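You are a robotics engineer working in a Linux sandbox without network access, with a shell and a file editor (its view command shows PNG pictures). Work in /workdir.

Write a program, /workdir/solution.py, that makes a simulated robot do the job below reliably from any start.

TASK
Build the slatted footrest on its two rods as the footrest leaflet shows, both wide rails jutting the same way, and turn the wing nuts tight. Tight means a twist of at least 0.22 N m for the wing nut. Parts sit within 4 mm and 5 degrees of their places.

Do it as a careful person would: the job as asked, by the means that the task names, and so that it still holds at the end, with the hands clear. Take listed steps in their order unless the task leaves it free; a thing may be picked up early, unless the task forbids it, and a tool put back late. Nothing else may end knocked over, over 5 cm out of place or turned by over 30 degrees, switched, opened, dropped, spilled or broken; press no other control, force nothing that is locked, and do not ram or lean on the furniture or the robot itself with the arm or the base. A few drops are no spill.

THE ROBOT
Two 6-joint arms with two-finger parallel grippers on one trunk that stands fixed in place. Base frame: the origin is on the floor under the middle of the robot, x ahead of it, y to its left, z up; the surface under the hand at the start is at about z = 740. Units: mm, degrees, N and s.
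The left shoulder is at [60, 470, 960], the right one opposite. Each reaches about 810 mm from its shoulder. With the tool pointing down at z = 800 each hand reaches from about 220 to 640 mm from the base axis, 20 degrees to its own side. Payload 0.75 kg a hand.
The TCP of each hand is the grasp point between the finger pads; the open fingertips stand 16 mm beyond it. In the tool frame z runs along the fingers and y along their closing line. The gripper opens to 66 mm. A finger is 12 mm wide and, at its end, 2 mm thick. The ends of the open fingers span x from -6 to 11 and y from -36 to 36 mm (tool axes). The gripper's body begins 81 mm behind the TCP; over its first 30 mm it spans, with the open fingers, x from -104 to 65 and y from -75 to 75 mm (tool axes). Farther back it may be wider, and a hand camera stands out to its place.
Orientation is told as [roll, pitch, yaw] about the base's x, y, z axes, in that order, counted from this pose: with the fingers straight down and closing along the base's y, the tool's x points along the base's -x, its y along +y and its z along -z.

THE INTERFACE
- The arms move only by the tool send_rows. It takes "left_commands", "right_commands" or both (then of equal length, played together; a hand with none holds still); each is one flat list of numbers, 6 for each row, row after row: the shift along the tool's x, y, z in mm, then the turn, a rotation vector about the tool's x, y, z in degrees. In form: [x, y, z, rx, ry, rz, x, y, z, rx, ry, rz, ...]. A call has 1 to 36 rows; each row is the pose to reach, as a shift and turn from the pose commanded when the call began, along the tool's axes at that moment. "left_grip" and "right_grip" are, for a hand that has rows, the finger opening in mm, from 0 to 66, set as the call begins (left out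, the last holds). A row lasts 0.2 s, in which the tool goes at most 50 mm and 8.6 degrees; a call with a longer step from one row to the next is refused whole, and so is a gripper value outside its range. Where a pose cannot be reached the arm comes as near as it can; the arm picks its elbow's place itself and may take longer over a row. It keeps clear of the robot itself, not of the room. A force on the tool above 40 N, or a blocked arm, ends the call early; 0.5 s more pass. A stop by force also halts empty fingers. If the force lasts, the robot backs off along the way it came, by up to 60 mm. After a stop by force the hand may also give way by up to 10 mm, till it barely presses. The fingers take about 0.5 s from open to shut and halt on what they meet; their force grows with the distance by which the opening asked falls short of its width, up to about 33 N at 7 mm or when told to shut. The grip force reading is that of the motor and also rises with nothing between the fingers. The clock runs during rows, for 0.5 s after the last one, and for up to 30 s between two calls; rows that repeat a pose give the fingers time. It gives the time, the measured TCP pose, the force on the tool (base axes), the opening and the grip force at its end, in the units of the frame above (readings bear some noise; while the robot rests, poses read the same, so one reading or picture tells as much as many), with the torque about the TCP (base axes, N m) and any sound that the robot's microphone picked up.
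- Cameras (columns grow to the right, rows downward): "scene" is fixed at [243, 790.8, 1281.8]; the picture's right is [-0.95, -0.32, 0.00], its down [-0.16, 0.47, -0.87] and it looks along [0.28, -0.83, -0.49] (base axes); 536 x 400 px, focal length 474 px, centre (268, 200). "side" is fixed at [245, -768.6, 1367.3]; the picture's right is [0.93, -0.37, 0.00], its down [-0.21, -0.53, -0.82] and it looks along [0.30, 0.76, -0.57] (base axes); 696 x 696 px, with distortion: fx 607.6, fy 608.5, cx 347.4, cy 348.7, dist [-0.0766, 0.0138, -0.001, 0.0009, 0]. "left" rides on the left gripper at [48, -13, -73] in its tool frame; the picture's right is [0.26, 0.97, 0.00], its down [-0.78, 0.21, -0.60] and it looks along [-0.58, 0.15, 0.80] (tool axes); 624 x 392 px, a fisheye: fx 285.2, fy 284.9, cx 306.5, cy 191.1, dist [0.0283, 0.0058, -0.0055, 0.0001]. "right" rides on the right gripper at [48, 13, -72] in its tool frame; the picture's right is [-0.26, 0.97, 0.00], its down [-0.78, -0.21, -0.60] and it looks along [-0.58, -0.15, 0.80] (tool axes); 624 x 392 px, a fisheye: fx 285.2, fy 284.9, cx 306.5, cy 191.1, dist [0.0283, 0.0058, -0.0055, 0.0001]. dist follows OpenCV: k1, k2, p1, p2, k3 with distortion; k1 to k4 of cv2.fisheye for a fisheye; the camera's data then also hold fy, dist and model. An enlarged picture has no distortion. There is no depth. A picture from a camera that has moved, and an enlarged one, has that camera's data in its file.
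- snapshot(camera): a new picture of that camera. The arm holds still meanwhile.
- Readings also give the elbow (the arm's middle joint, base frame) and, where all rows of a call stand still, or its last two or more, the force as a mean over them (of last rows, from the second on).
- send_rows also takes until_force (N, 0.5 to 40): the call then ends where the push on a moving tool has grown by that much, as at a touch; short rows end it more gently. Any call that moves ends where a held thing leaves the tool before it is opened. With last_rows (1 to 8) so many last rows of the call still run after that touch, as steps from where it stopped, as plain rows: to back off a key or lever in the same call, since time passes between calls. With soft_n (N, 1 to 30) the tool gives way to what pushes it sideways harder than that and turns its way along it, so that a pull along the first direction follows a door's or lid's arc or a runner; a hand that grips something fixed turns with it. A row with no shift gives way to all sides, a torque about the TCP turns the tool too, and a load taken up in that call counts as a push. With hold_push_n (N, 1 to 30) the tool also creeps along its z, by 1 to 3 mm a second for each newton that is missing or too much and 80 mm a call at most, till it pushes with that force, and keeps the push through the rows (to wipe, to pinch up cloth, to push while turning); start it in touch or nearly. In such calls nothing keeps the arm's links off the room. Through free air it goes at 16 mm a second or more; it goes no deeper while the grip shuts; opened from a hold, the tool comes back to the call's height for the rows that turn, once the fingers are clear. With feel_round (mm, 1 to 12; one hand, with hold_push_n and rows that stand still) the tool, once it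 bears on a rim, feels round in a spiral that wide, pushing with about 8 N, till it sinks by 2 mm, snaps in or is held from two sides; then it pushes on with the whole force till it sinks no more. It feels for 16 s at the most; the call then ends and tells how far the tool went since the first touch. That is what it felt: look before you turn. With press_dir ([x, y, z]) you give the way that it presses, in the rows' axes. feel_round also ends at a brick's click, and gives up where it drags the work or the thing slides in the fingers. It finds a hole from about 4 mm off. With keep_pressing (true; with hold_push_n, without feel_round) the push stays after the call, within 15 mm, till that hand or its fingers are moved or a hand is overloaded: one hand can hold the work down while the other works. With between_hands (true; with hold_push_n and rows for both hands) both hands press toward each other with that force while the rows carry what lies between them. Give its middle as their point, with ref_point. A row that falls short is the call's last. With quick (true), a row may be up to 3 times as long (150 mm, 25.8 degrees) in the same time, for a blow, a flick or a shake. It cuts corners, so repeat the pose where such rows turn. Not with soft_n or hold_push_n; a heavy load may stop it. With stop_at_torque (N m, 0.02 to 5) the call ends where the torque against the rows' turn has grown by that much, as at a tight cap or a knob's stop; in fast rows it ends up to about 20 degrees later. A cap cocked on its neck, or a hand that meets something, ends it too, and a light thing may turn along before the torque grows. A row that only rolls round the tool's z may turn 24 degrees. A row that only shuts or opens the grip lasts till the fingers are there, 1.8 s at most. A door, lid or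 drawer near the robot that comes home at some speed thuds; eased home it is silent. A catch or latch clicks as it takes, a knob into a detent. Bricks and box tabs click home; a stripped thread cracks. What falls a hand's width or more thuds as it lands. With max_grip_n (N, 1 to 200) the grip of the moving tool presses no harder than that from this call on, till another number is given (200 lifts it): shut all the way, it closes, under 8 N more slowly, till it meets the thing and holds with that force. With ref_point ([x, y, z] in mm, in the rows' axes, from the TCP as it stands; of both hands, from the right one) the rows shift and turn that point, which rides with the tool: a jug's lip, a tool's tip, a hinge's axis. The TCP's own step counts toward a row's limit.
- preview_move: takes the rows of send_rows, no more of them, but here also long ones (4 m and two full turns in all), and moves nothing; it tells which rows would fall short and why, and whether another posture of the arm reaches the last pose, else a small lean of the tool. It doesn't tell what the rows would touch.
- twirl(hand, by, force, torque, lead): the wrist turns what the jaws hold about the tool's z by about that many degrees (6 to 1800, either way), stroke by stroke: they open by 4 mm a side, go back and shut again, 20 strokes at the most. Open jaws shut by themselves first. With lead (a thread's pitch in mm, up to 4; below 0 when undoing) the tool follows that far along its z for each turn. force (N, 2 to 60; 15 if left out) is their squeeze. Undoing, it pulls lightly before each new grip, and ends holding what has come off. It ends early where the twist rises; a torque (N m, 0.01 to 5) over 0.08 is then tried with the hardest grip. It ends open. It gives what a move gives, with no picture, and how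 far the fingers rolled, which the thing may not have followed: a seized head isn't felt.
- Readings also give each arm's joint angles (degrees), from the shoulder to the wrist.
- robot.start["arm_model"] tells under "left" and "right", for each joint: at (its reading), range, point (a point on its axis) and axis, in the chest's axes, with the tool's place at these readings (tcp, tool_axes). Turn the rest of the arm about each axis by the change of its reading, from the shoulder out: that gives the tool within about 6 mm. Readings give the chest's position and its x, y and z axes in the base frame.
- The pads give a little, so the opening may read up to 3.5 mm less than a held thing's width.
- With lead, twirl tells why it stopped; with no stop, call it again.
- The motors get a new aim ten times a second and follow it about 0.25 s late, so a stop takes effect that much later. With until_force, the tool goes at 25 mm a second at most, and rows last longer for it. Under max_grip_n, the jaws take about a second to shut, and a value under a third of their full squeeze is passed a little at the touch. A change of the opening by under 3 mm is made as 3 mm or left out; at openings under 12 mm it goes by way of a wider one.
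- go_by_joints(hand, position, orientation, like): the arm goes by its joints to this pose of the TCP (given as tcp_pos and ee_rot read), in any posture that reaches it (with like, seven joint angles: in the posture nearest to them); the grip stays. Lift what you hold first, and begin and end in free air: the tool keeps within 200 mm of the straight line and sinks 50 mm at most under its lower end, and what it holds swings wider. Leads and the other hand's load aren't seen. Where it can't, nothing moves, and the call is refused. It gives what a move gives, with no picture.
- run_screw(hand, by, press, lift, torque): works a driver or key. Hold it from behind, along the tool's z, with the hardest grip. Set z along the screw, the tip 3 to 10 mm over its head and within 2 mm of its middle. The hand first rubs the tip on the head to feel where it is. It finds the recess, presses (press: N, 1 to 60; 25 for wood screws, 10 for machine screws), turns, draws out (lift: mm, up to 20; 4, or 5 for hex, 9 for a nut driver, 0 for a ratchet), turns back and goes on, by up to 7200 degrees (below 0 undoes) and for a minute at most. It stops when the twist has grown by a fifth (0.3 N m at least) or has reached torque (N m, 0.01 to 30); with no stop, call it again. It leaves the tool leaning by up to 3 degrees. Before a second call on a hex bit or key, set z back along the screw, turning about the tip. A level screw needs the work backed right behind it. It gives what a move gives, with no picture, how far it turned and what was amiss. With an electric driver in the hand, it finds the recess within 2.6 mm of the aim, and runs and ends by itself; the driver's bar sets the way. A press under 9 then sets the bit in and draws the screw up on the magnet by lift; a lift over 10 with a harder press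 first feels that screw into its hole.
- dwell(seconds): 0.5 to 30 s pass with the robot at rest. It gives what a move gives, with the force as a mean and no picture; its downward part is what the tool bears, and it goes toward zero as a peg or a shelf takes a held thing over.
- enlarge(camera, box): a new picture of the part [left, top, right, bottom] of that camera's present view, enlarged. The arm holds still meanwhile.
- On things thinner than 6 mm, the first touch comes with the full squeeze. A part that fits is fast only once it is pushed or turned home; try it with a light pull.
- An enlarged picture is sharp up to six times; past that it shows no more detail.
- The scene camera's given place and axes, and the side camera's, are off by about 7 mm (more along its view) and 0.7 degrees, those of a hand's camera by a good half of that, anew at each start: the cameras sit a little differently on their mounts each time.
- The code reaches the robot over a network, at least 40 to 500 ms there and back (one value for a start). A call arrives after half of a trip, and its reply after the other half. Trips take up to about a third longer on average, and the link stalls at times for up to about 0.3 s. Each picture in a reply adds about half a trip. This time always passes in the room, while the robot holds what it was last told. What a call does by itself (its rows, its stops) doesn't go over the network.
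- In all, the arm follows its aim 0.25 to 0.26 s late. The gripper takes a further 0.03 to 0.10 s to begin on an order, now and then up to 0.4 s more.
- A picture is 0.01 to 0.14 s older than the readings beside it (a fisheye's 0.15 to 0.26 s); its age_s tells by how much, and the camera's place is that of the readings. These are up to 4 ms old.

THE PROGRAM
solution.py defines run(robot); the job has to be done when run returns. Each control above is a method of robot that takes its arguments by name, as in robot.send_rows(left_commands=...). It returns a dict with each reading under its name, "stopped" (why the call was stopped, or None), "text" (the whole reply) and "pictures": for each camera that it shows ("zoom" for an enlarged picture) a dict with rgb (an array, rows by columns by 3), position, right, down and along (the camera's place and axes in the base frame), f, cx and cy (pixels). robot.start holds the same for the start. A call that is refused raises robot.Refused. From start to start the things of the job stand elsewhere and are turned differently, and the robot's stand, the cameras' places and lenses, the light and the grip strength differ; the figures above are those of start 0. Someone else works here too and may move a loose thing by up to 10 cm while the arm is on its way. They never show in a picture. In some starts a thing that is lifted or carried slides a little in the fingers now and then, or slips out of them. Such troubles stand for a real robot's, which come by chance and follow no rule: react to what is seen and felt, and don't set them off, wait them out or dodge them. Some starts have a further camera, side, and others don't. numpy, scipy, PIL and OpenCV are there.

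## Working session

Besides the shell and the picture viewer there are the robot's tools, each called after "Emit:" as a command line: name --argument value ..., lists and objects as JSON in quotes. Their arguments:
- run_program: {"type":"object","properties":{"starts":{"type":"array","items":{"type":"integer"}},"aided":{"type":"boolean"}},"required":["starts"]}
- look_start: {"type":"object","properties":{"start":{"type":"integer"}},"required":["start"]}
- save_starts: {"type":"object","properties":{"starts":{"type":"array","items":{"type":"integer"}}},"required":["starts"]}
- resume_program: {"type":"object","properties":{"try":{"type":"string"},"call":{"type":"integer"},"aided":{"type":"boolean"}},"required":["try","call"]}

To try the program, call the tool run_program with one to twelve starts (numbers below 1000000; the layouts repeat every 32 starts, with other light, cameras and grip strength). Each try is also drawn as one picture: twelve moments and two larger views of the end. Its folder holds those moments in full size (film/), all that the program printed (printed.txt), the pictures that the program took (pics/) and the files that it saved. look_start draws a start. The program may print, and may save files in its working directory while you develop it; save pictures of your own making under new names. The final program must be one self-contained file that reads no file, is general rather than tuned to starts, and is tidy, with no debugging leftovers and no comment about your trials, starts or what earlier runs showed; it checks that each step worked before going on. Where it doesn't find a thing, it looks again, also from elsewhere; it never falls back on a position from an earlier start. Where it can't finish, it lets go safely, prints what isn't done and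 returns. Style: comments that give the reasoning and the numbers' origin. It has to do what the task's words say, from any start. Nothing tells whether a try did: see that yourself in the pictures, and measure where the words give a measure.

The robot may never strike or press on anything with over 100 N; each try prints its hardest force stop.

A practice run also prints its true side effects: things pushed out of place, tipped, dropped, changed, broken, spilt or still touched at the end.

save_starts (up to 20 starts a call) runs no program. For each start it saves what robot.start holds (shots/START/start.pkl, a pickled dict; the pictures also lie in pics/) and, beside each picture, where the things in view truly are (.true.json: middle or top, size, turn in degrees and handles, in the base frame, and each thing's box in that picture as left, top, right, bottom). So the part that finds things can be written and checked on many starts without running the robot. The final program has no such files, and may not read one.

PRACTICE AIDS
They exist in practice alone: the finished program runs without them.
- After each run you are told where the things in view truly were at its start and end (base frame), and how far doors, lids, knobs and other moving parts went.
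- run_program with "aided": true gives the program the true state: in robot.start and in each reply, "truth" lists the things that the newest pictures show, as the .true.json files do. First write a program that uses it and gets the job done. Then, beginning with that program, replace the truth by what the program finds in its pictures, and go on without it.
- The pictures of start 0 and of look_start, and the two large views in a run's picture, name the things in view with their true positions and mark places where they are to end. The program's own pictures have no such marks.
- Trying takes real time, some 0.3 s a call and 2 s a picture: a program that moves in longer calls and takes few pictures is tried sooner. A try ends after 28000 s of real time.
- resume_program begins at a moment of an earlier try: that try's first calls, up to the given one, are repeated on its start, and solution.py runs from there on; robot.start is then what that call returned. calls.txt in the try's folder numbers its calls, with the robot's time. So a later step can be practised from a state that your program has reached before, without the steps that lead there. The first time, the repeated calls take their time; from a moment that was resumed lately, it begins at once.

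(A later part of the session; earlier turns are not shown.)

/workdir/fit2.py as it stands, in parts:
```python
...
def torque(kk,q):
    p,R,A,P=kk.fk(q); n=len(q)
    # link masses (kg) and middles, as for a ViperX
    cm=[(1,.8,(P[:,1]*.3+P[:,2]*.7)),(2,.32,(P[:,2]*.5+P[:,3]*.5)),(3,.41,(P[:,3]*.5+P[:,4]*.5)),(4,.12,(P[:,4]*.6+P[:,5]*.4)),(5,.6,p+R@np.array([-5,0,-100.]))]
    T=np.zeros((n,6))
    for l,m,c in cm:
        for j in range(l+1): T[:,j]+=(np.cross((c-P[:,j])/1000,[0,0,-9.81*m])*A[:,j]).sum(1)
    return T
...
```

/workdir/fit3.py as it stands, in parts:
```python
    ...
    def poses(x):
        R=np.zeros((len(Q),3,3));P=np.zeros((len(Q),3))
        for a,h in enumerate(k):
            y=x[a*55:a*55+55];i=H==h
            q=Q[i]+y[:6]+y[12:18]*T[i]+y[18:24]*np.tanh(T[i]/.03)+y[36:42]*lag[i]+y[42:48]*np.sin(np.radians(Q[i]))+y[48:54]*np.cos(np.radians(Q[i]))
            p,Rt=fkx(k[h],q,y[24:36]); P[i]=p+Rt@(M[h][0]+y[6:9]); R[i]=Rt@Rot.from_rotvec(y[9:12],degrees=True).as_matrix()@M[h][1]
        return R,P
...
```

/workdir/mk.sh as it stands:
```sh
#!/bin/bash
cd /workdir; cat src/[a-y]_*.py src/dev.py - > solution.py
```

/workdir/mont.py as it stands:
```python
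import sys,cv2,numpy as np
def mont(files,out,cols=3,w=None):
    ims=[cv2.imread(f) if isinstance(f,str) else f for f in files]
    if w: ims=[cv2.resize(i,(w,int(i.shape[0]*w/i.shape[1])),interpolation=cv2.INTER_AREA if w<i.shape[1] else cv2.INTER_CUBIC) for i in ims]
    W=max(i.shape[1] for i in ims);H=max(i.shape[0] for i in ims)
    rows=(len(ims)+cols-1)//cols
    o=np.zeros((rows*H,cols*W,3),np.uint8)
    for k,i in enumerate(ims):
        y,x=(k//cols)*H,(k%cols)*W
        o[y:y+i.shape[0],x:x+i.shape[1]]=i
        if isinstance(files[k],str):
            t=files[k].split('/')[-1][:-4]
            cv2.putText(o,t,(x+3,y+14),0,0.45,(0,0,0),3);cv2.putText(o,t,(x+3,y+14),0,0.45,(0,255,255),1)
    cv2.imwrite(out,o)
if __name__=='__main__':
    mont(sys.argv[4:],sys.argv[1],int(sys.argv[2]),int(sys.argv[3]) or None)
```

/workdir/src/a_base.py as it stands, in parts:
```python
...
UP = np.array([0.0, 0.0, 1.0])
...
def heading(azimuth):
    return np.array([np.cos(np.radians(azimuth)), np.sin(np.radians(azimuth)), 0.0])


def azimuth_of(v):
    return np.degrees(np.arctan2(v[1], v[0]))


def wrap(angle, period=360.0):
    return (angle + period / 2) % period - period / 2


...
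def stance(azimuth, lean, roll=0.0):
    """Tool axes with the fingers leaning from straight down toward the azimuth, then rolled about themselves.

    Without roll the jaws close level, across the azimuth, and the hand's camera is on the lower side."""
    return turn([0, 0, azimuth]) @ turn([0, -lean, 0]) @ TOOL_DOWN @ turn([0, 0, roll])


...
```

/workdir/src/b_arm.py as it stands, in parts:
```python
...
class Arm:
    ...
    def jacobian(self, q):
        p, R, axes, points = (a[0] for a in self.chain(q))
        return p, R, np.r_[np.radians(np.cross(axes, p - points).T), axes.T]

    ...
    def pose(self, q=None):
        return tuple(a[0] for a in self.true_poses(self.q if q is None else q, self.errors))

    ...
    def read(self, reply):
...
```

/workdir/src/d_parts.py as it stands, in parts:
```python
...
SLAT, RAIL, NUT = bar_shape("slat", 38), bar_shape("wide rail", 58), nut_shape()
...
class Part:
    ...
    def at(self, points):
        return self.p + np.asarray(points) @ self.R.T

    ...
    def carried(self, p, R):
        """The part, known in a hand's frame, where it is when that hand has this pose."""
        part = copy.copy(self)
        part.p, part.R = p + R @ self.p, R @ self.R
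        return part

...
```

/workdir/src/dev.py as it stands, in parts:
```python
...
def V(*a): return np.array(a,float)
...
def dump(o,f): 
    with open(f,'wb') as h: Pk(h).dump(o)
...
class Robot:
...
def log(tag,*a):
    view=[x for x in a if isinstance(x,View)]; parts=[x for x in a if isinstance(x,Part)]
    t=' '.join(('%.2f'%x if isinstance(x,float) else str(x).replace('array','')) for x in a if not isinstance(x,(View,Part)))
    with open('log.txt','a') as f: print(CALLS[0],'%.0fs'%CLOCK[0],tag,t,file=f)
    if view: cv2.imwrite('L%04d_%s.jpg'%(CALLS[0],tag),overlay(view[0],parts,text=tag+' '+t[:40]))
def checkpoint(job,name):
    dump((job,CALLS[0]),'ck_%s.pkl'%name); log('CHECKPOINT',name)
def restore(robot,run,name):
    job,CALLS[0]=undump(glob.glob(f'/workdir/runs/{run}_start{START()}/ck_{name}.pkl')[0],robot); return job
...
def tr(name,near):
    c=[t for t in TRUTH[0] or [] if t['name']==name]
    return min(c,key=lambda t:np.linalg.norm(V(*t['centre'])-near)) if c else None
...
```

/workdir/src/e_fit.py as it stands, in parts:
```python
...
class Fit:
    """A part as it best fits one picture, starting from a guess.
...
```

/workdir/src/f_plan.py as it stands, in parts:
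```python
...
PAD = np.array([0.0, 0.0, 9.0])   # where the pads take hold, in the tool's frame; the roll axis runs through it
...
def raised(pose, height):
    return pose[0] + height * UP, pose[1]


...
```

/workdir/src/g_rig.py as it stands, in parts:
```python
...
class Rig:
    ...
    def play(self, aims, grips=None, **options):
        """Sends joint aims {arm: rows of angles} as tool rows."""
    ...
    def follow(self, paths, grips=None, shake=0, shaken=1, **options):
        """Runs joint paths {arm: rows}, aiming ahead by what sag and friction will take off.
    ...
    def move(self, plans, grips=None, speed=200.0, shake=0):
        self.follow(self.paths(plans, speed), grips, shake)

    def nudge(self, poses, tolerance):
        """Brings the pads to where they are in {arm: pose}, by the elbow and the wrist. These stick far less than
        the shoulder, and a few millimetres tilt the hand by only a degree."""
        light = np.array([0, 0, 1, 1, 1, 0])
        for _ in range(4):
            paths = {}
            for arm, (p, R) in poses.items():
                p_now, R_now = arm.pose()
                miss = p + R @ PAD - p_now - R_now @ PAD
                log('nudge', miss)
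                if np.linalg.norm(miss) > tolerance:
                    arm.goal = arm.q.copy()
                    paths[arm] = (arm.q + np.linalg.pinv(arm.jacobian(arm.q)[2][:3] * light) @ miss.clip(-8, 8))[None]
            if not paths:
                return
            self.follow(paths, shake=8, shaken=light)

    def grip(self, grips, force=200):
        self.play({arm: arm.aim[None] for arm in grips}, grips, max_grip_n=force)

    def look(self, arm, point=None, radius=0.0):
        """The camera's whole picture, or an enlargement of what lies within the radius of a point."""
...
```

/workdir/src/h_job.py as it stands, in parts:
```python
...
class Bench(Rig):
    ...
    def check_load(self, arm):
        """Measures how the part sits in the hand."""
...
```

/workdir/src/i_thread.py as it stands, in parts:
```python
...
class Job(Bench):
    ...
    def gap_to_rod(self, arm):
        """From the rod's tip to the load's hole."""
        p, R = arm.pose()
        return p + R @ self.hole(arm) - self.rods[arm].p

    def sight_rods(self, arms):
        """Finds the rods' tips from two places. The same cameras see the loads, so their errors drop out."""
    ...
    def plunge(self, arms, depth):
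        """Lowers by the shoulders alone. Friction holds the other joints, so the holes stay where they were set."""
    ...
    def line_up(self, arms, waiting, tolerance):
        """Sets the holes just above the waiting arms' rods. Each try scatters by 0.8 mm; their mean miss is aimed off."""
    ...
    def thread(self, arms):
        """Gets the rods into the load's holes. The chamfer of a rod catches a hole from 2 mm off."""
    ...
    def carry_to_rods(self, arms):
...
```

Emit:
resume_program --try "022_start0" --call 358 --aided true

```text
start 0: the program ran to its end; ended at 1059 s after 122 calls; force stops 0; side effects: foot nut1 is still touched; foot nut2 is still touched; picture: runs/025_start0/film.png
truly, at the start (base frame, mm): round spacer middle [457.0, 208.0, 750.0], turned 80.0 degrees; round spacer middle [542.0, 327.0, 750.0], turned 96.0 degrees; footrest slat middle [517.0, -174.0, 750.0], turned 177.0 degrees; round spacer middle [650.0, 166.0, 750.0], turned 105.0 degrees; round spacer middle [537.0, 258.0, 750.0], turned 115.0 degrees; footrest slat middle [679.0, -246.0, 750.0], turned -177.0 degrees; round spacer middle [678.0, 258.0, 750.0], turned 101.0 degrees; round spacer middle [664.0, 348.0, 750.0], turned 115.0 degrees; wide beech rail middle [593.0, -362.0, 750.0], turned -178.0 degrees; wing nut middle [349.0, 209.0, 752.0], turned 120.0 degrees; wing nut middle [468.0, 355.0, 752.0], turned 92.0 degrees; rail with two rods middle [557.0, 30.0, 817.0], turned -90.0 degrees; locking peg middle [469.0, 526.0, 760.0], turned 90.0 degrees; peg rest middle [472.0, 550.0, 750.0], turned -90.0 degrees; locking peg middle [469.0, 574.0, 760.0], turned 90.0 degrees
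truly, at the end (base frame, mm): round spacer middle [546.0, -81.0, 770.0], turned 63.0 degrees; round spacer middle [547.0, 139.0, 850.0], turned 80.0 degrees; footrest slat middle [545.0, 29.0, 790.0], turned -90.0 degrees; round spacer middle [547.0, 140.0, 770.0], turned 123.0 degrees; round spacer middle [546.0, 139.0, 810.0], turned 81.0 degrees; footrest slat middle [546.0, 29.0, 830.0], turned -90.0 degrees; round spacer middle [546.0, -80.0, 810.0], turned 40.0 degrees; round spacer middle [546.0, -80.0, 850.0], turned 58.0 degrees; wide beech rail middle [589.0, -362.0, 750.0], turned -178.0 degrees; wing nut middle [331.0, -379.0, 947.0], turned -178.0 degrees; wing nut middle [542.0, 140.0, 937.0], turned 154.0 degrees; rail with two rods middle [556.0, 30.0, 817.0], turned -90.0 degrees; footrest leaflet middle [813.0, 93.0, 873.0], turned -90.0 degrees; pale trial block middle [632.0, -575.0, 750.0], turned -90.0 degrees; locking peg middle [469.0, 526.0, 760.0], turned 90.0 degrees
Trouble the wing nut did not go on
```

```bash
cd /workdir && head -n 40 runs/025_start0/log.txt | cut -c1-170; sed -n '305,314p;355,362p' runs/025_start0/calls.txt; echo; sed -n '305,314p;355,362p' runs/022_start0/calls.txt; grep CHECK runs/022_start0/log.txt
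```

```text
360 771s hover wing nut 0.78 0.78 [-0.1   0.51  0.34]
362 777s nudge [0.96 1.68 0.13]
363 780s nudge [1.64 1.29 0.92]
364 783s nudge [ 0.62  2.07 -0.77]
365 786s nudge [-0.04  1.2  -0.19]
366 788s down [([-1.11, -2.49,  0.61])]
367 790s shut [(14.8, ([-1.01, -2.49,  0.8 ]))]
369 792s load wing nut 0.81 [ 1.46 -0.28 -0.23] [-0.24 -3.13  0.16] up [-0.03  0.03  1.  ]
371 795s load wing nut 0.78 [ 0.07  0.01 -0.08] [ 0.13 -0.14  0.26] up [-0. -0.  1.]
372 798s laid [-2.38 -1.12 -0.45] [-0. -0.  1.]
377 811s hover wing nut 0.78 0.78 [ 0.08 -2.63  0.36]
379 817s nudge [ 3.1  -0.24  0.98]
380 820s nudge [ 2.27 -1.28  0.77]
381 822s nudge [ 1.46 -0.44  0.84]
382 825s nudge [ 1.88 -0.09  0.79]
383 828s down [([-2.55, -0.01, -0.53])]
384 830s shut [(13.9, ([-2.84,  1.02,  1.17]))]
386 832s load wing nut 0.69 [ 5.24 -0.06 -0.66] [ 1.   -2.34 -1.74] up [-0.   -0.01  1.  ]
389 840s hover wing nut 0.79 0.79 [ 0.64  0.11 -0.44]
391 846s nudge [ 1.32  0.93 -0.42]
392 849s nudge [ 1.22 -0.43  1.45]
393 852s nudge [-0.02 -0.22  1.34]
394 855s nudge [1.64 0.38 0.47]
395 858s down [([-2.12, -0.07, -1.31])]
396 859s shut [(14.8, ([-1.49,  0.72,  0.19]))]
398 861s load wing nut 0.84 [ 1.59 -2.03 -0.74] [-1.85 -1.28 -0.24] up [-0.01  0.05  1.  ]
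398 861s CHECKPOINT nuts
401 869s load wing nut 0.84 [-0.11  0.07 -0.22] [-0.93 -0.65  5.21] up [-0.02  0.02  1.  ]
402 869s rod 0.76 [-1.39  2.32  0.73] [1.72 0.37 1.96]
404 873s load wing nut 0.84 [ 0.08 -0.02 -0.12] [-0.04 -0.04 -0.01] up [-0. -0.  1.]
405 873s rod 0.67 [-1.55  2.68  1.31] [1.22 0.44 2.02]
405 873s tip [551.16 141.88 895.99] [-0.85  2.43  0.14] [([ 0.53,  0.11, -0.59]), ([ 0.7 , -0.25, -1.17])]
406 878s set [-1.49 -0.48  1.69]
407 882s set [-0.33 -0.14  3.47]
409 885s load wing nut 0.83 [-0.15  0.06  0.17] [0.1  0.04 0.21] up [ 0.01 -0.01  1.  ]
409 885s plunged [([-1.29, -0.06, -2.82])]
411 891s set [-1.77 -0.11  0.81]
412 895s set [-0.86 -0.13  2.72]
413 899s set [0.29 0.06 1.84]
415 902s load wing nut 0.83 [-0.08  0.03  0.13] [-0.08 -0.28  0.21] up [ 0.   -0.01  1.  ]
305 660.8 s send_rows
306 663.0 s send_rows
307 665.1 s send_rows
308 667.7 s send_rows
309 668.1 s enlarge
310 672.1 s send_rows
311 675.9 s send_rows
312 676.3 s snapshot
313 679.4 s send_rows
314 681.6 s send_rows
355 759.6 s send_rows
356 760.1 s enlarge
357 763.8 s send_rows
358 767.6 s send_rows
359 771.0 s send_rows
360 771.4 s enlarge
361 774.6 s send_rows
362 776.8 s send_rows

305 660.8 s send_rows
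306 663.0 s send_rows
307 665.1 s send_rows
308 667.7 s send_rows
309 668.1 s enlarge
310 672.1 s send_rows
311 675.9 s send_rows
312 676.3 s snapshot
313 679.4 s send_rows
314 681.6 s send_rows
355 759.0 s send_rows
356 759.5 s enlarge
357 763.3 s send_rows
358 767.0 s send_rows
359 770.4 s send_rows
360 770.8 s enlarge
361 773.9 s send_rows
362 776.2 s send_rows
358 767s CHECKPOINT bar2
386 825s CHECKPOINT nuts
```

View /workdir/runs/025_start0/film.png

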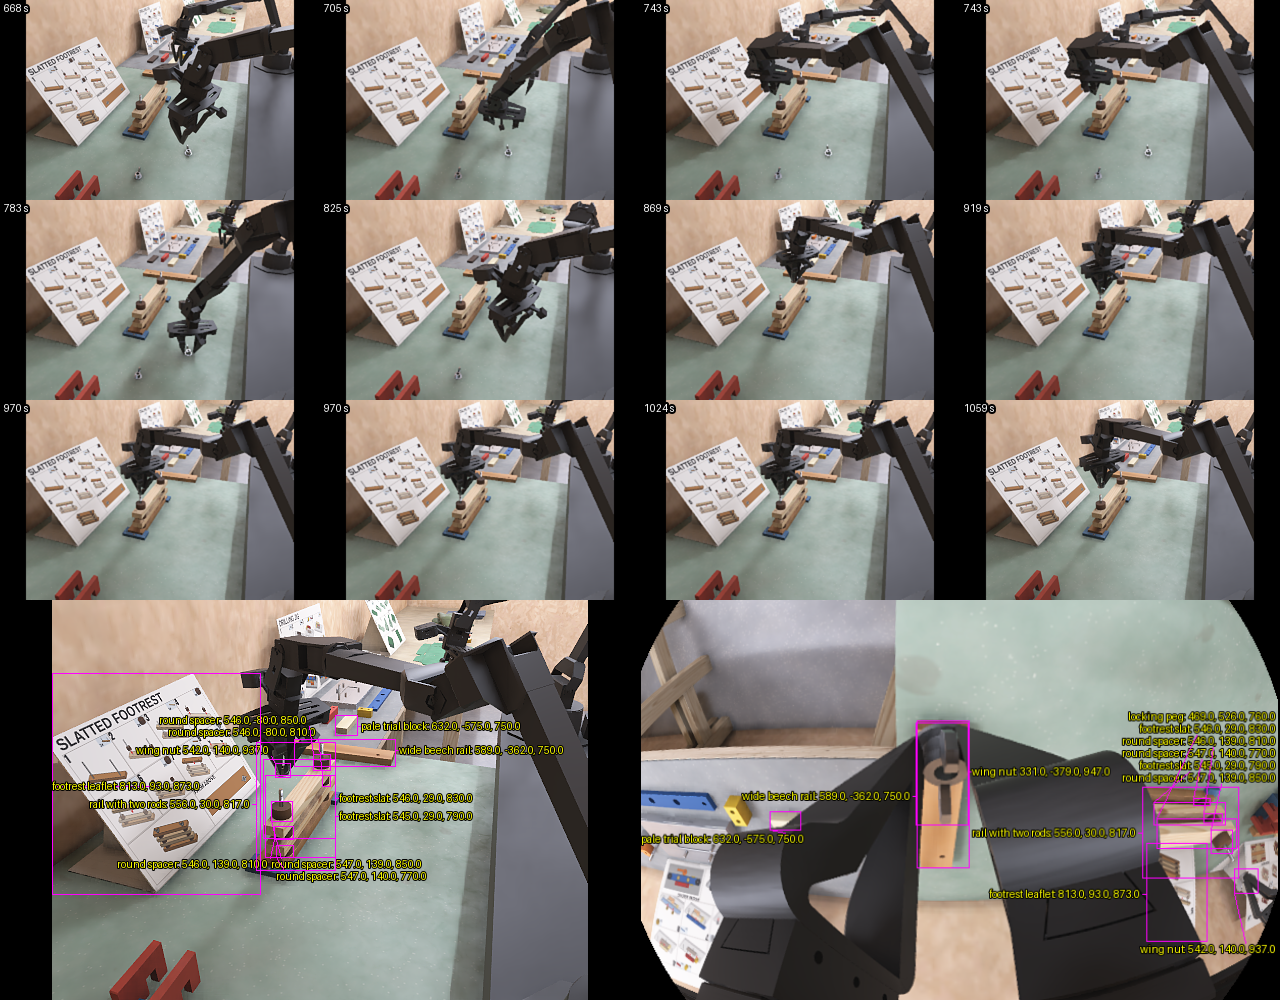

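```bash
cd /workdir && paste runs/025_start0/calls.txt runs/022_start0/calls.txt | sed -n '314,326p'; sed -n '1,14p' runs/022_start0/log.txt | cut -c1-150;  grep -E "tip|set|plunged" runs/025_start0/log.txt | cut -c1-170; ls runs/025_start0 | grep -v jpg
```

```text
314 681.6 s send_rows	314 681.6 s send_rows
315 683.4 s send_rows	315 683.4 s send_rows
316 685.6 s send_rows	316 685.3 s send_rows
317 686.0 s snapshot	317 685.7 s snapshot
318 691.2 s send_rows	318 690.9 s send_rows
319 691.6 s snapshot	319 691.3 s snapshot
320 694.1 s send_rows	320 693.8 s send_rows
321 696.1 s send_rows	321 696.0 s send_rows
322 698.0 s send_rows	322 697.9 s send_rows
323 701.8 s send_rows	323 701.6 s send_rows
324 704.9 s send_rows	324 704.7 s send_rows
325 705.3 s snapshot	325 705.1 s snapshot
326 706.1 s snapshot	326 706.0 s snapshot
312 676s hover wide rail 0.90 0.88 [ 0.59 -0.17  0.16]
314 682s down [([1.7 , 0.99, 2.2 ])]
315 683s shut [(57.5, ([1.79, 0.77, 2.3 ]))]
317 685s load wide rail 0.87 [0.53 0.94 0.73] [ 0.21 -0.23 -0.15] up [ 0.01 -0.    1.  ]
319 691s load wide rail 0.92 [-0.1   0.11  0.14] [-0.18  0.08 -0.04] up [0.   0.01 1.  ]
320 694s laid [-0.26  1.28  1.71] [-0. -0.  1.]
325 705s hover wide rail 0.84 0.84 [ 0.11 -0.64  0.15]
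326 705s hover wide rail 0.87 0.95 [ 0.2  -1.29  0.36]
328 711s down [([-1.48, -0.14, -0.33]), ([0.41, 0.28, 0.64])]
329 713s shut [(57.5, ([-0.98, -0.35,  0.25])), (57.5, ([0.2 , 0.57, 0.56]))]
331 715s load wide rail 0.82 [ 0.23 -0.4   0.58] [-0.11  0.27  0.05] up [ 0.01 -0.    1.  ]
332 715s load wide rail 0.86 [0.07 1.66 0.69] [0.37 0.05 0.01] up [ 0. -0.  1.]
335 723s load wide rail 0.86 [ 0.01 -0.13 -0.02] [-0.45 -0.04 -0.  ] up [0. 0. 1.]
336 723s rod 0.76 [-0.05  0.44  1.31] [1.4  1.71 1.47]
405 873s tip [551.16 141.88 895.99] [-0.85  2.43  0.14] [([ 0.53,  0.11, -0.59]), ([ 0.7 , -0.25, -1.17])]
406 878s set [-1.49 -0.48  1.69]
407 882s set [-0.33 -0.14  3.47]
409 885s plunged [([-1.29, -0.06, -2.82])]
411 891s set [-1.77 -0.11  0.81]
412 895s set [-0.86 -0.13  2.72]
413 899s set [0.29 0.06 1.84]
415 902s plunged [([-1.11,  0.81, -2.42])]
423 913s tip [551.76 141.81 895.43] [ 0.6  -0.07 -0.56] [([ 1.47,  0.36, -1.79]), ([ 1.46, -0.55, -2.25])]
424 918s set [-1.13 -0.61  2.86]
425 922s set [-1.74 -0.35  2.71]
426 926s set [ 0.27 -0.39  4.56]
428 929s plunged [([-0.7 , -0.27, -2.14])]
430 935s set [-1.85 -0.58  1.96]
431 938s set [ 0.39 -0.18  5.09]
433 942s plunged [([-1.05,  0.06, -2.07])]
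441 953s tip [551.88 141.64 895.08] [ 0.11 -0.17 -0.35] [([ 1.51,  0.36, -1.86]), ([ 1.2 , -0.49, -1.97])]
442 958s set [-1.7  -1.75  2.1 ]
443 962s set [-1.2   0.95  2.69]
444 966s set [1.05 1.29 6.35]
445 970s set [-0.48 -0.65  1.95]
446 973s set [1.13 0.17 4.55]
447 977s set [0.03 0.16 1.65]
449 980s plunged [([-0.45, -0.09, -1.74])]
451 986s set [-2.   -0.19  1.05]
452 990s set [-0.5   0.97  3.44]
453 994s set [-0.19 -1.12  6.1 ]
454 997s set [0.37 0.2  2.67]
456 1000s plunged [([ 0.45,  0.12, -1.66])]
464 1011s tip [551.97 141.71 895.23] [0.1  0.07 0.14] [([ 0.73,  0.2 , -0.96]), ([ 1.05, -0.41, -1.65])]
465 1017s set [-1.01 -0.79  2.41]
466 1020s set [ 1.39 -0.04  6.34]
467 1024s set [-1.9   0.04  1.18]
468 1028s set [-1.02 -0.11  2.9 ]
469 1032s set [0.79 0.66 4.8 ]
470 1036s set [0.06 0.39 3.1 ]
472 1038s plunged [([-0.61,  0.68, -1.85])]
474 1044s set [-2.39 -0.32  0.73]
475 1048s set [-0.12 -0.7   4.25]
476 1052s set [ 0.16 -0.06  3.64]
478 1054s plunged [([-1.13,  1.03, -1.67])]
calls.txt
ck_nuts.pkl
film
film.png
log.txt
pics
printed.txt
solution.py
```

```bash
cd /workdir && python3 mont.py v/a.png 3 520 runs/025_start0/L0404_load.jpg runs/025_start0/L0405_rod.jpg runs/025_start0/L0409_load.jpg runs/025_start0/L0415_load.jpg runs/025_start0/L0456_load.jpg runs/025_start0/L0478_load.jpg; grep -h plunged runs/021_start*/log.txt | cut -c1-120 | awk '{$1="";$2="";print}' | head -n 60
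```

```text
  plunged [([-1.41, 0.95, -7.57])]
  plunged [([-0.55, -0.15, -6.64])]
  plunged [([-1.04, -1.66, -1.07]), ([-0.95, 1.86, -0.58])]
  plunged [([-2.14, -1.95, -8.55]), ([-2.3 , 0.96, -8.03])]
  plunged [([-1.14, 1.3 , -6.22])]
  plunged [([-0.65, -0.31, -6.5 ])]
  plunged [([-1.97, -0.26, -6.35]), ([-1.36, 1.36, -5.83])]
  plunged [([ 0.01, 0.62, -6.55])]
  plunged [([ 0.49, -0.37, -7.03])]
  plunged [([-1.78, -2.46, -0.41]), ([-1.28, 0.79, -0.53])]
  plunged [([-1.38, -0.97, -0.52]), ([-1.32, 2.07, -0.27])]
  plunged [([-1.24, -1.74, 0.2 ]), ([-0.29, 0.66, -2.78])]
  plunged [([-1.34, -1.28, 0.05]), ([-0.61, 0.84, -2.93])]
  plunged [([-2.08, 0.65, -6.98])]
  plunged [([-0.5 , -0.13, -6.38])]
  plunged [([-0.96, -0.95, -7.45]), ([-0.71, 1.48, -7.41])]
  plunged [([-1.88, 0.16, -6.9 ])]
  plunged [([-1.7 , 0.38, -8.84])]
  plunged [([ 0.26, -1.01, -7.82])]
  plunged [([-2.01, 0.11, -8.7 ]), ([-1.24, -0.1 , -8. ])]
  plunged [([-1.6 , 0.57, -8.05])]
  plunged [([-0.42, -0.04, -7.61])]
  plunged [([-1.38, -0.13, -5.52])]
  plunged [([-0.96, -1.03, -7.66]), ([-1.51, 0.46, -5.15])]
  plunged [([-0.85, -0.13, -6.4 ])]
  plunged [([-1.95, 0.55, -8.46])]
  plunged [([-0.81, -0.54, -8.15])]
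  plunged [([-2.87, -1.11, -5.32]), ([-2.18, 1.05, -7.56])]
  plunged [([-1.24, 0.58, -8.48])]
  plunged [([-0.92, -1.34, 0.12])]
  plunged [([-0.5 , -0.87, -6.21])]
  plunged [([-0.58, 0.19, -5.41])]
```

View /workdir/v/a.png

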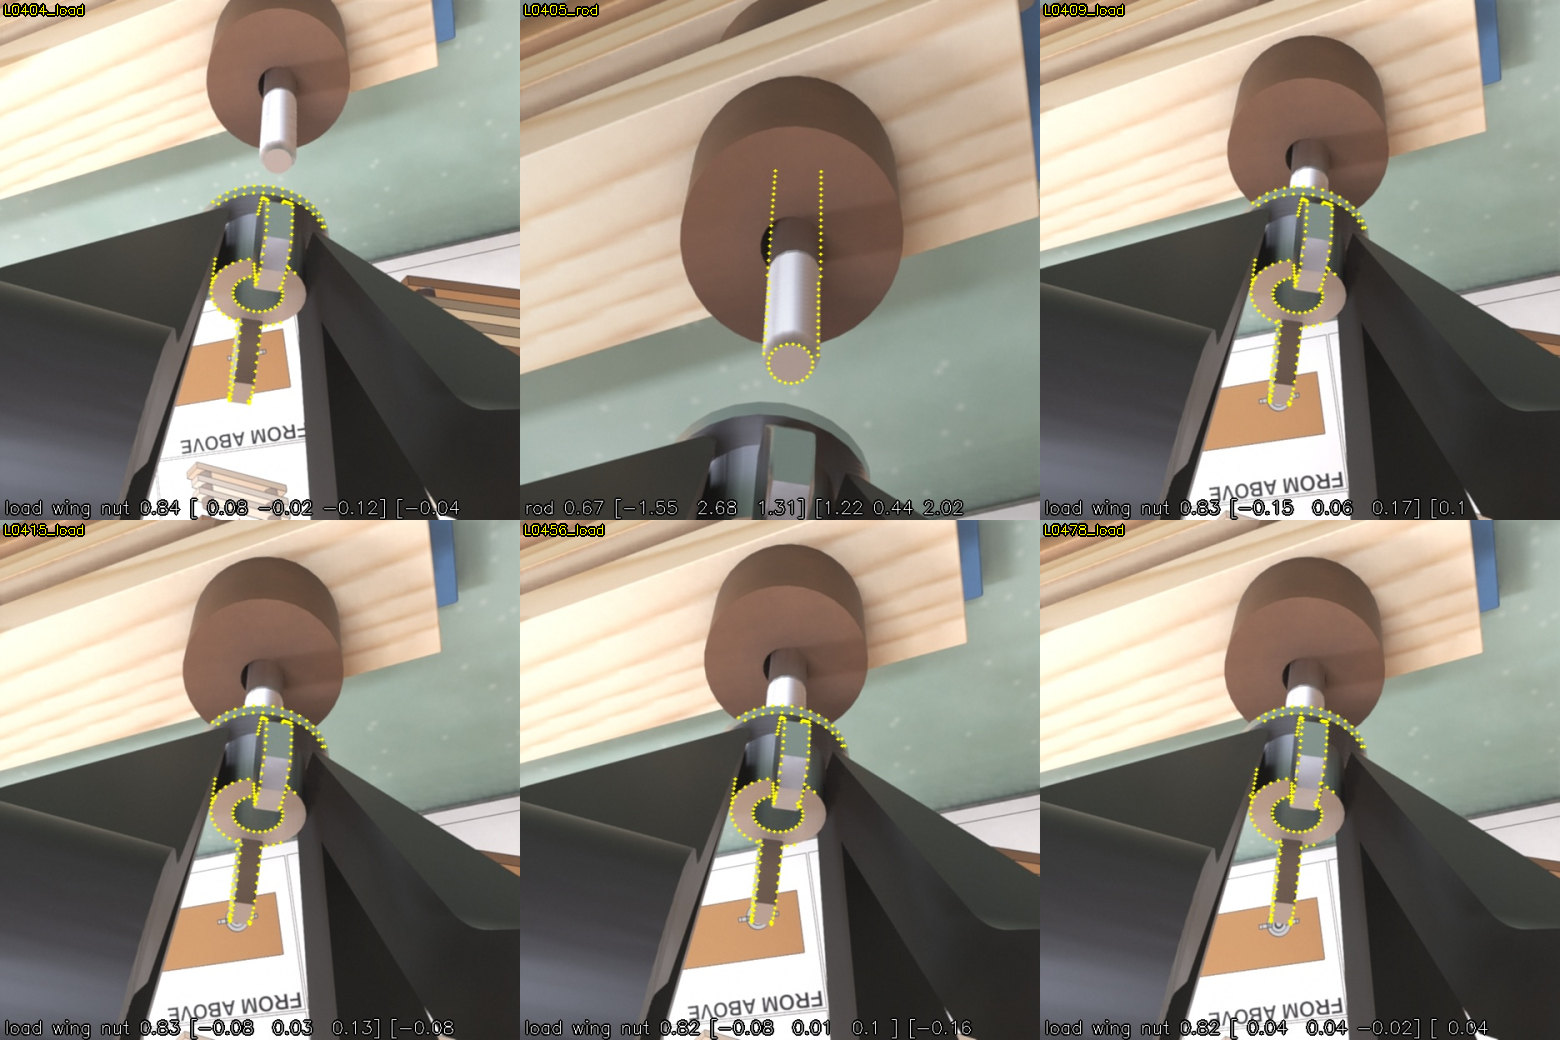

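```bash
cd /workdir && python3 - <<'E'
s=open('src/g_rig.py').read()
a=s.index("        light = np.array([0, 0, 1, 1, 1, 0])"); b=s.index("    def grip(self")
s=s[:a]+"""        light = np.array([0, 0, 1, 1, 1, 0])
        goals = {arm: arm.q for arm in poses}
        for _ in range(4):
            paths = {}
            for arm, (p, R) in poses.items():
                p_now, R_now = arm.pose()
                miss = p + R @ PAD - p_now - R_now @ PAD
                log('nudge', miss)
                if np.linalg.norm(miss) > tolerance:
                    arm.goal = arm.q
                    goals[arm] = goals[arm] + np.linalg.pinv(arm.jacobian(arm.q)[2][:3] * light) @ miss.clip(-8, 8)
                    paths[arm] = goals[arm][None]
            if not paths:
                return
            self.follow(paths, shake=8, shaken=light)

"""+s[b:]
open('src/g_rig.py','w').write(s)
E
./mk.sh <<'E'
def tnut(m,a):
    t=tr('wing nut',m.rods[a].p); return t and (t['centre'],t['yaw'],{k:v for k,v in t.items() if k not in('centre','yaw','name','box','size')})
def st(m,a,tag):
    m.check_load(a); p,R=a.pose()
    print(tag,'gap',m.gap_to_rod(a),'q',a.q,'lag',a.aim-a.q,'F',a.force,'Tz %.2f'%(a.torque@R[:,2]),a.gap,tnut(m,a))
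def roll(m,a,to,**k):
    n=int(abs(to-a.aim[5])/15)+1; rows=np.tile(a.aim,(n+1,1)); rows[:,5]=np.r_[np.linspace(a.aim[5],to,n+1)[1:],to]; m.play({a:rows},**k); a.goal=a.q
def run(robot):
    m=restore(Robot(robot),'022','nuts'); L,R=m.arms
    try:
        a=R
        m.carry_to_rods([a]); m.sight_rods([a]); m.line_up([a],[a],0.7); st(m,a,'set'); m.plunge([a],10); st(m,a,'plunged'); checkpoint(m,'R')
        m.plunge([a],20); st(m,a,'plunged20')
        for to in (45,90,135,170): roll(m,a,to); st(m,a,'roll')
    except Trouble as t: print('Trouble',t); log('Trouble',str(t))
E
```

```text
(no output)
```

Emit:
resume_program --try "022_start0" --call 386 --aided true

```text
start 0: the program ran to its end; ended at 863 s after 22 calls; force stops 0; side effects: foot nut1 is still touched; foot nut2 is still touched; picture: runs/026_start0/film.png
truly, at the start (base frame, mm): round spacer middle [457.0, 208.0, 750.0], turned 80.0 degrees; round spacer middle [542.0, 327.0, 750.0], turned 96.0 degrees; footrest slat middle [517.0, -174.0, 750.0], turned 177.0 degrees; round spacer middle [650.0, 166.0, 750.0], turned 105.0 degrees; round spacer middle [537.0, 258.0, 750.0], turned 115.0 degrees; footrest slat middle [679.0, -246.0, 750.0], turned -177.0 degrees; round spacer middle [678.0, 258.0, 750.0], turned 101.0 degrees; round spacer middle [664.0, 348.0, 750.0], turned 115.0 degrees; wide beech rail middle [593.0, -362.0, 750.0], turned -178.0 degrees; wing nut middle [349.0, 209.0, 752.0], turned 120.0 degrees; wing nut middle [468.0, 355.0, 752.0], turned 92.0 degrees; rail with two rods middle [557.0, 30.0, 817.0], turned -90.0 degrees; locking peg middle [469.0, 526.0, 760.0], turned 90.0 degrees; peg rest middle [472.0, 550.0, 750.0], turned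 -90.0 degrees; locking peg middle [469.0, 574.0, 760.0], turned 90.0 degrees
truly, at the end (base frame, mm): round spacer middle [548.0, -80.0, 771.0], turned 63.0 degrees; round spacer middle [551.0, 139.0, 851.0], turned 81.0 degrees; footrest slat middle [548.0, 30.0, 791.0], turned -90.0 degrees; round spacer middle [548.0, 140.0, 771.0], turned 123.0 degrees; round spacer middle [548.0, 139.0, 811.0], turned 81.0 degrees; footrest slat middle [549.0, 30.0, 831.0], turned -90.0 degrees; round spacer middle [549.0, -79.0, 811.0], turned 40.0 degrees; round spacer middle [551.0, -80.0, 851.0], turned 59.0 degrees; wide beech rail middle [560.0, 30.0, 871.0], turned -90.0 degrees; wing nut middle [552.0, -80.0, 900.0], turned 47.0 degrees; wing nut middle [325.0, 377.0, 949.0], turned 166.0 degrees; rail with two rods middle [559.0, 30.0, 818.0], turned -90.0 degrees; locking peg middle [469.0, 526.0, 760.0], turned 90.0 degrees; peg rest middle [472.0, 550.0, 750.0], turned -90.0 degrees; locking peg middle [469.0, 574.0, 760.0], turned 90.0 degrees; footrest leaflet middle [813.0, 93.0, 873.0], turned -90.0 degrees
set gap [ 0.44  0.12 -2.16] q [37.68 55.24 28.7   2.32 84.08 -3.67] lag [ 0.06 -1.79 -1.11 -0.01  0.57  0.07] F [14.2 11.9  2.1] Tz -0.05 14.8 ([545.0, -81.0, 907.0], -142.0, {'tilt': 2, 'foot_top_z': [894.0, 920.0]})
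plunged gap [ 1.43  0.23 -9.63] q [37.68 56.14 28.33  2.21 83.97 -3.72] lag [ 0.   -1.69 -0.24  0.11  0.12  0.05] F [12.5 10.1  2. ] Tz -0.02 14.8 ([546.0, -80.0, 899.0], -142.0, {'tilt': 0, 'foot_top_z': [887.0, 911.0]})
plunged20 gap [ 1.8   0.4  -9.67] q [37.67 55.95 28.74  2.21 83.58 -3.68] lag [ 0.01 -0.38 -1.01 -0.    0.38 -0.04] F [1.7 1.5 5.7] Tz 0.01 14.8 ([546.0, -80.0, 899.0], -142.0, {'tilt': 0, 'foot_top_z': [887.0, 911.0]})
roll gap [ 1.88  0.11 -9.61] q [37.53 56.37 27.91  2.05 84.33 44.31] lag [ 0.15 -0.79 -0.18  0.16 -0.37  0.69] F [-2.8 -2.1  3.3] Tz -0.12 15.5 ([546.0, -80.0, 899.0], 172.0, {'tilt': 0, 'foot_top_z': [887.0, 911.0]})
roll gap [ 2.53  1.21 -8.6 ] q [37.39 55.77 29.17  2.08 83.63 89.4 ] lag [ 0.29 -0.19 -1.44  0.13  0.34  0.6 ] F [6.7 3.7 8. ] Tz -0.06 15.6 ([548.0, -80.0, 899.0], 126.0, {'tilt': 0, 'foot_top_z': [887.0, 911.0]})
roll gap [ 4.23  2.42 -7.63] q [ 37.39  56.19  28.24   2.05  84.34 134.48] lag [ 0.29 -0.61 -0.51  0.15 -0.38  0.52] F [-11.1  -9.6   0.3] Tz -0.05 15.1 ([550.0, -80.0, 899.0], 80.0, {'tilt': 1, 'foot_top_z': [887.0, 912.0]})
roll gap [ 2.1  -0.39 -9.31] q [ 37.45  56.11  28.39   2.09  84.1  169.6 ] lag [ 0.23 -0.53 -0.66  0.11 -0.14  0.4 ] F [7.7 6.3 8.6] Tz -0.11 14.8 ([552.0, -80.0, 900.0], 47.0, {'tilt': 2, 'foot_top_z': [887.0, 912.0]})
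```

```bash
cd /workdir && grep -o '"name": "wing nut"[^}]*}' shots/0/pics/*side*.true.json | head -n 2; cat > /tmp/n1.py <<'E'
def tnut(m,a):
    t=tr('wing nut',m.rods[a].p); return t and (t['centre'],t['yaw'],t.get('tilt'),t.get('foot_top_z'))
def st(m,a,tag):
    p,R=a.pose()
    log(tag,'q6 %.1f'%a.q[5],'lag',a.aim-a.q,'Tz %.2f'%(a.torque@R[:,2]),'pad',p+R@PAD,a.gap,a.squeeze,tnut(m,a))
def roll(m,a,to,**k):
    n=int(abs(to-a.aim[5])/15)+1; rows=np.tile(a.aim,(n+1,1)); rows[:,5]=np.r_[np.linspace(a.aim[5],to,n+1)[1:],to]; m.play({a:rows},**k); a.goal=a.q
def nutpose(a,nut,lean,tips=6.5):
    out=azimuth_of(nut.p-a.shoulder); R=stance(out,lean,wrap(out-nut.yaw,180))
    return nut.p+(tips+4)*UP-R@V(0,0,13),R
def see(m,a,nut):
    v=m.look(a,nut.at(12*UP),40); f=max((Fit(v,Part(NUT,nut.p,nut.yaw+d),[2.5,2.5,2,0,0,6],10*UP) for d in (0,-12,12,24,36)),key=lambda f:f.support)
    log('nut',f.support,f.part.p,f.part.yaw,tnut(m,a),v,f.part); return f.part
E
cat /tmp/n1.py - <<'E' | ./mk.sh
def run(robot):
    m=restore(Robot(robot),'022','nuts'); L,R=m.arms
    try:
        a=R
        m.carry_to_rods([a]); m.thread([a])
        nut=m.loads.pop(a).carried(*a.pose()); nut=Part(NUT,nut.p,nut.yaw); m.grip({a:56}); m.move({a:[raised(a.pose(),35)]})
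        out=azimuth_of(nut.p-a.shoulder); vs=[]
        for back,side,lean,up in((10,0,15,20),(20,55,15,20),(20,-55,15,20),(35,0,40,25),(45,55,50,15),(45,-55,50,15),(0,0,15,20)):
            m.move({a:[(nut.p+(up+25)*UP-back*heading(out)+side*heading(out+90),stance(out,lean))]},speed=100); vs.append(m.look(a,nut.at(12*UP),30))
        dump((m,nut,vs),'nutviews.pkl')
        nut=see(m,a,nut); m.move({a:[nutpose(a,nut,13)]},speed=40); m.nut=nut; checkpoint(m,'R')
        for k in range(16):
            nut=see(m,a,nut); pose=nutpose(a,nut,13); m.nudge({a:pose},1.2); m.grip({a:0},6); st(m,a,'gripped'); q0=a.q[5]
            for to in np.linspace(q0,min(q0+180,172),5)[1:]:
                roll(m,a,to); m.look(a); st(m,a,'roll')
                if a.aim[5]-a.q[5]>2.5: break
            nut=Part(NUT,nut.p,nut.yaw-(a.q[5]-q0))
            if a.aim[5]-a.q[5]>2.5: m.nut=nut; checkpoint(m,'seated'); break
            m.grip({a:56}); roll(m,a,a.q[5]-180)
    except Trouble as t: print('Trouble',t); log('Trouble',str(t))
E
```

```text
"name": "wing nut", "centre": [349.0, 209.0, 752.0], "size": [40.0, 24.0, 24.0], "yaw": 120.0, "tilt": 0, "foot_top_z": [740.0, 764.0], "box": [200, 323, 216, 340]}
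"name": "wing nut", "centre": [468.0, 355.0, 752.0], "size": [40.0, 24.0, 24.0], "yaw": 92.0, "tilt": 0, "foot_top_z": [740.0, 764.0], "box": [246, 276, 257, 292]}
```

Emit:
resume_program --try "022_start0" --call 386 --aided true

```text
start 0: the program ran to its end; ended at 926 s after 52 calls; force stops 0; side effects: foot nut2 is still touched; picture: runs/027_start0/film.png
truly, at the start (base frame, mm): round spacer middle [457.0, 208.0, 750.0], turned 80.0 degrees; round spacer middle [542.0, 327.0, 750.0], turned 96.0 degrees; footrest slat middle [517.0, -174.0, 750.0], turned 177.0 degrees; round spacer middle [650.0, 166.0, 750.0], turned 105.0 degrees; round spacer middle [537.0, 258.0, 750.0], turned 115.0 degrees; footrest slat middle [679.0, -246.0, 750.0], turned -177.0 degrees; round spacer middle [678.0, 258.0, 750.0], turned 101.0 degrees; round spacer middle [664.0, 348.0, 750.0], turned 115.0 degrees; wide beech rail middle [593.0, -362.0, 750.0], turned -178.0 degrees; wing nut middle [349.0, 209.0, 752.0], turned 120.0 degrees; wing nut middle [468.0, 355.0, 752.0], turned 92.0 degrees; rail with two rods middle [557.0, 30.0, 817.0], turned -90.0 degrees; locking peg middle [469.0, 526.0, 760.0], turned 90.0 degrees; peg rest middle [472.0, 550.0, 750.0], turned -90.0 degrees; locking peg middle [469.0, 574.0, 760.0], turned 90.0 degrees
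truly, at the end (base frame, mm): round spacer middle [547.0, -79.0, 770.0], turned 63.0 degrees; round spacer middle [547.0, 141.0, 850.0], turned 80.0 degrees; footrest slat middle [546.0, 31.0, 790.0], turned -90.0 degrees; round spacer middle [547.0, 141.0, 770.0], turned 123.0 degrees; round spacer middle [546.0, 141.0, 810.0], turned 81.0 degrees; footrest slat middle [547.0, 30.0, 830.0], turned -90.0 degrees; round spacer middle [547.0, -78.0, 810.0], turned 40.0 degrees; round spacer middle [548.0, -79.0, 850.0], turned 59.0 degrees; wide beech rail middle [557.0, 31.0, 870.0], turned -90.0 degrees; wing nut middle [547.0, -79.0, 899.0], turned -155.0 degrees; wing nut middle [325.0, 378.0, 949.0], turned 166.0 degrees; rail with two rods middle [557.0, 31.0, 817.0], turned -90.0 degrees; locking peg middle [469.0, 526.0, 760.0], turned 90.0 degrees; peg rest middle [472.0, 550.0, 750.0], turned -90.0 degrees; locking peg middle [469.0, 574.0, 760.0], turned 90.0 degrees; footrest leaflet middle [813.0, 93.0, 873.0], turned -90.0 degrees
Trouble a move was stopped (stopped in row 4 (right hand): the held thing left the tool; the commanded pose is now the measured one)
```

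```bash
cd /workdir && sed -n '/tip/,$p' runs/027_start0/log.txt | cut -c1-200; ls runs/027_start0/pics/*.png | tail -n 6;  python3 mont.py v/a.png 3 520 runs/027_start0/L*_nut.jpg $(ls runs/027_start0/pics/*right.png | tail -n 3)
```

```text
393 836s tip [551.18 -79.46 896.18] [ 0.32 -1.7   0.66] [([ 1.15, -0.15, -1.3 ]), ([-0.  , -0.  , -0.06])]
394 842s set [ 1.04 -0.05  7.57]
395 846s set [ 0.33 -0.85  0.42]
396 850s set [-0.31 -0.55  4.  ]
398 852s load wing nut 0.82 [-0.02 -0.04  0.03] [ 0.08 -0.16 -0.36] up [0.01 0.01 1.  ]
398 852s plunged [([-0.72, -0.98, -1.53])]
400 858s set [ 0.31 -0.16  2.04]
402 861s load wing nut 0.82 [ 0.07  0.03 -0.08] [ 0.02 -0.04  0.01] up [0. 0. 1.]
402 861s plunged [([ 1.17,  0.69, -3.38])]
406 869s load wing nut 0.79 [-0.04  0.    0.05] [ 0.18 -0.18 -0.07] up [ 0. -0.  1.]
407 869s rod 0.80 [-1.45  0.17  1.75] [1.71 0.21 2.01]
409 873s load wing nut 0.79 [-0.49 -0.21  0.8 ] [ 0.3  -0.68  0.01] up [-0.01 -0.    1.  ]
410 873s rod 0.69 [ 0.37 -0.39 -0.93] [1.23 0.59 2.33]
410 873s tip [551.97 -79.61 895.1 ] [ 0.79 -0.15 -1.08] [([ 2.24, -0.32, -2.84]), ([ 0.42,  0.24, -0.15])]
411 878s set [-1.11  0.63 -0.57]
412 882s set [-0.03 -0.31  1.42]
414 885s load wing nut 0.83 [ 0.36  0.15 -0.6 ] [ 0.64 -1.53 -1.03] up [-0.02 -0.    1.  ]
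414 885s plunged [([ 0.82,  0.54, -8.82])]
431 908s nut 0.78 [552.04 -79.2  886.62] -154.68 ([546.0, -81.0, 899.0], -155.0, 0, [887.0, 911.0])
432 912s CHECKPOINT R
433 912s nut 0.79 [552.15 -79.49 886.73] -154.42 ([546.0, -81.0, 899.0], -155.0, 0, [887.0, 911.0])
433 912s nudge [-0.36 -1.33 -4.33]
434 915s nudge [0.38 0.55 3.61]
435 918s nudge [0.46 0.22 0.09]
436 922s gripped q6 9.8 lag [ 0.06 -1.19 -0.26 -0.01 -0.19  0.02] Tz -0.00 pad [552.66 -79.62 910.  ] 15.60 4.70 ([546.0, -81.0, 899.0], -155.0, 0, [887.0, 911.0])
438 925s Trouble a move was stopped (stopped in row 4 (right hand): the held thing left the tool; the commanded pose is now the measured one)
runs/027_start0/pics/475_zoom.png
runs/027_start0/pics/477_zoom.png
runs/027_start0/pics/479_zoom.png
runs/027_start0/pics/481_zoom.png
runs/027_start0/pics/482_zoom.png
runs/027_start0/pics/485_zoom.pngls: cannot access 'runs/027_start0/pics/*right.png': No such file or directory
```

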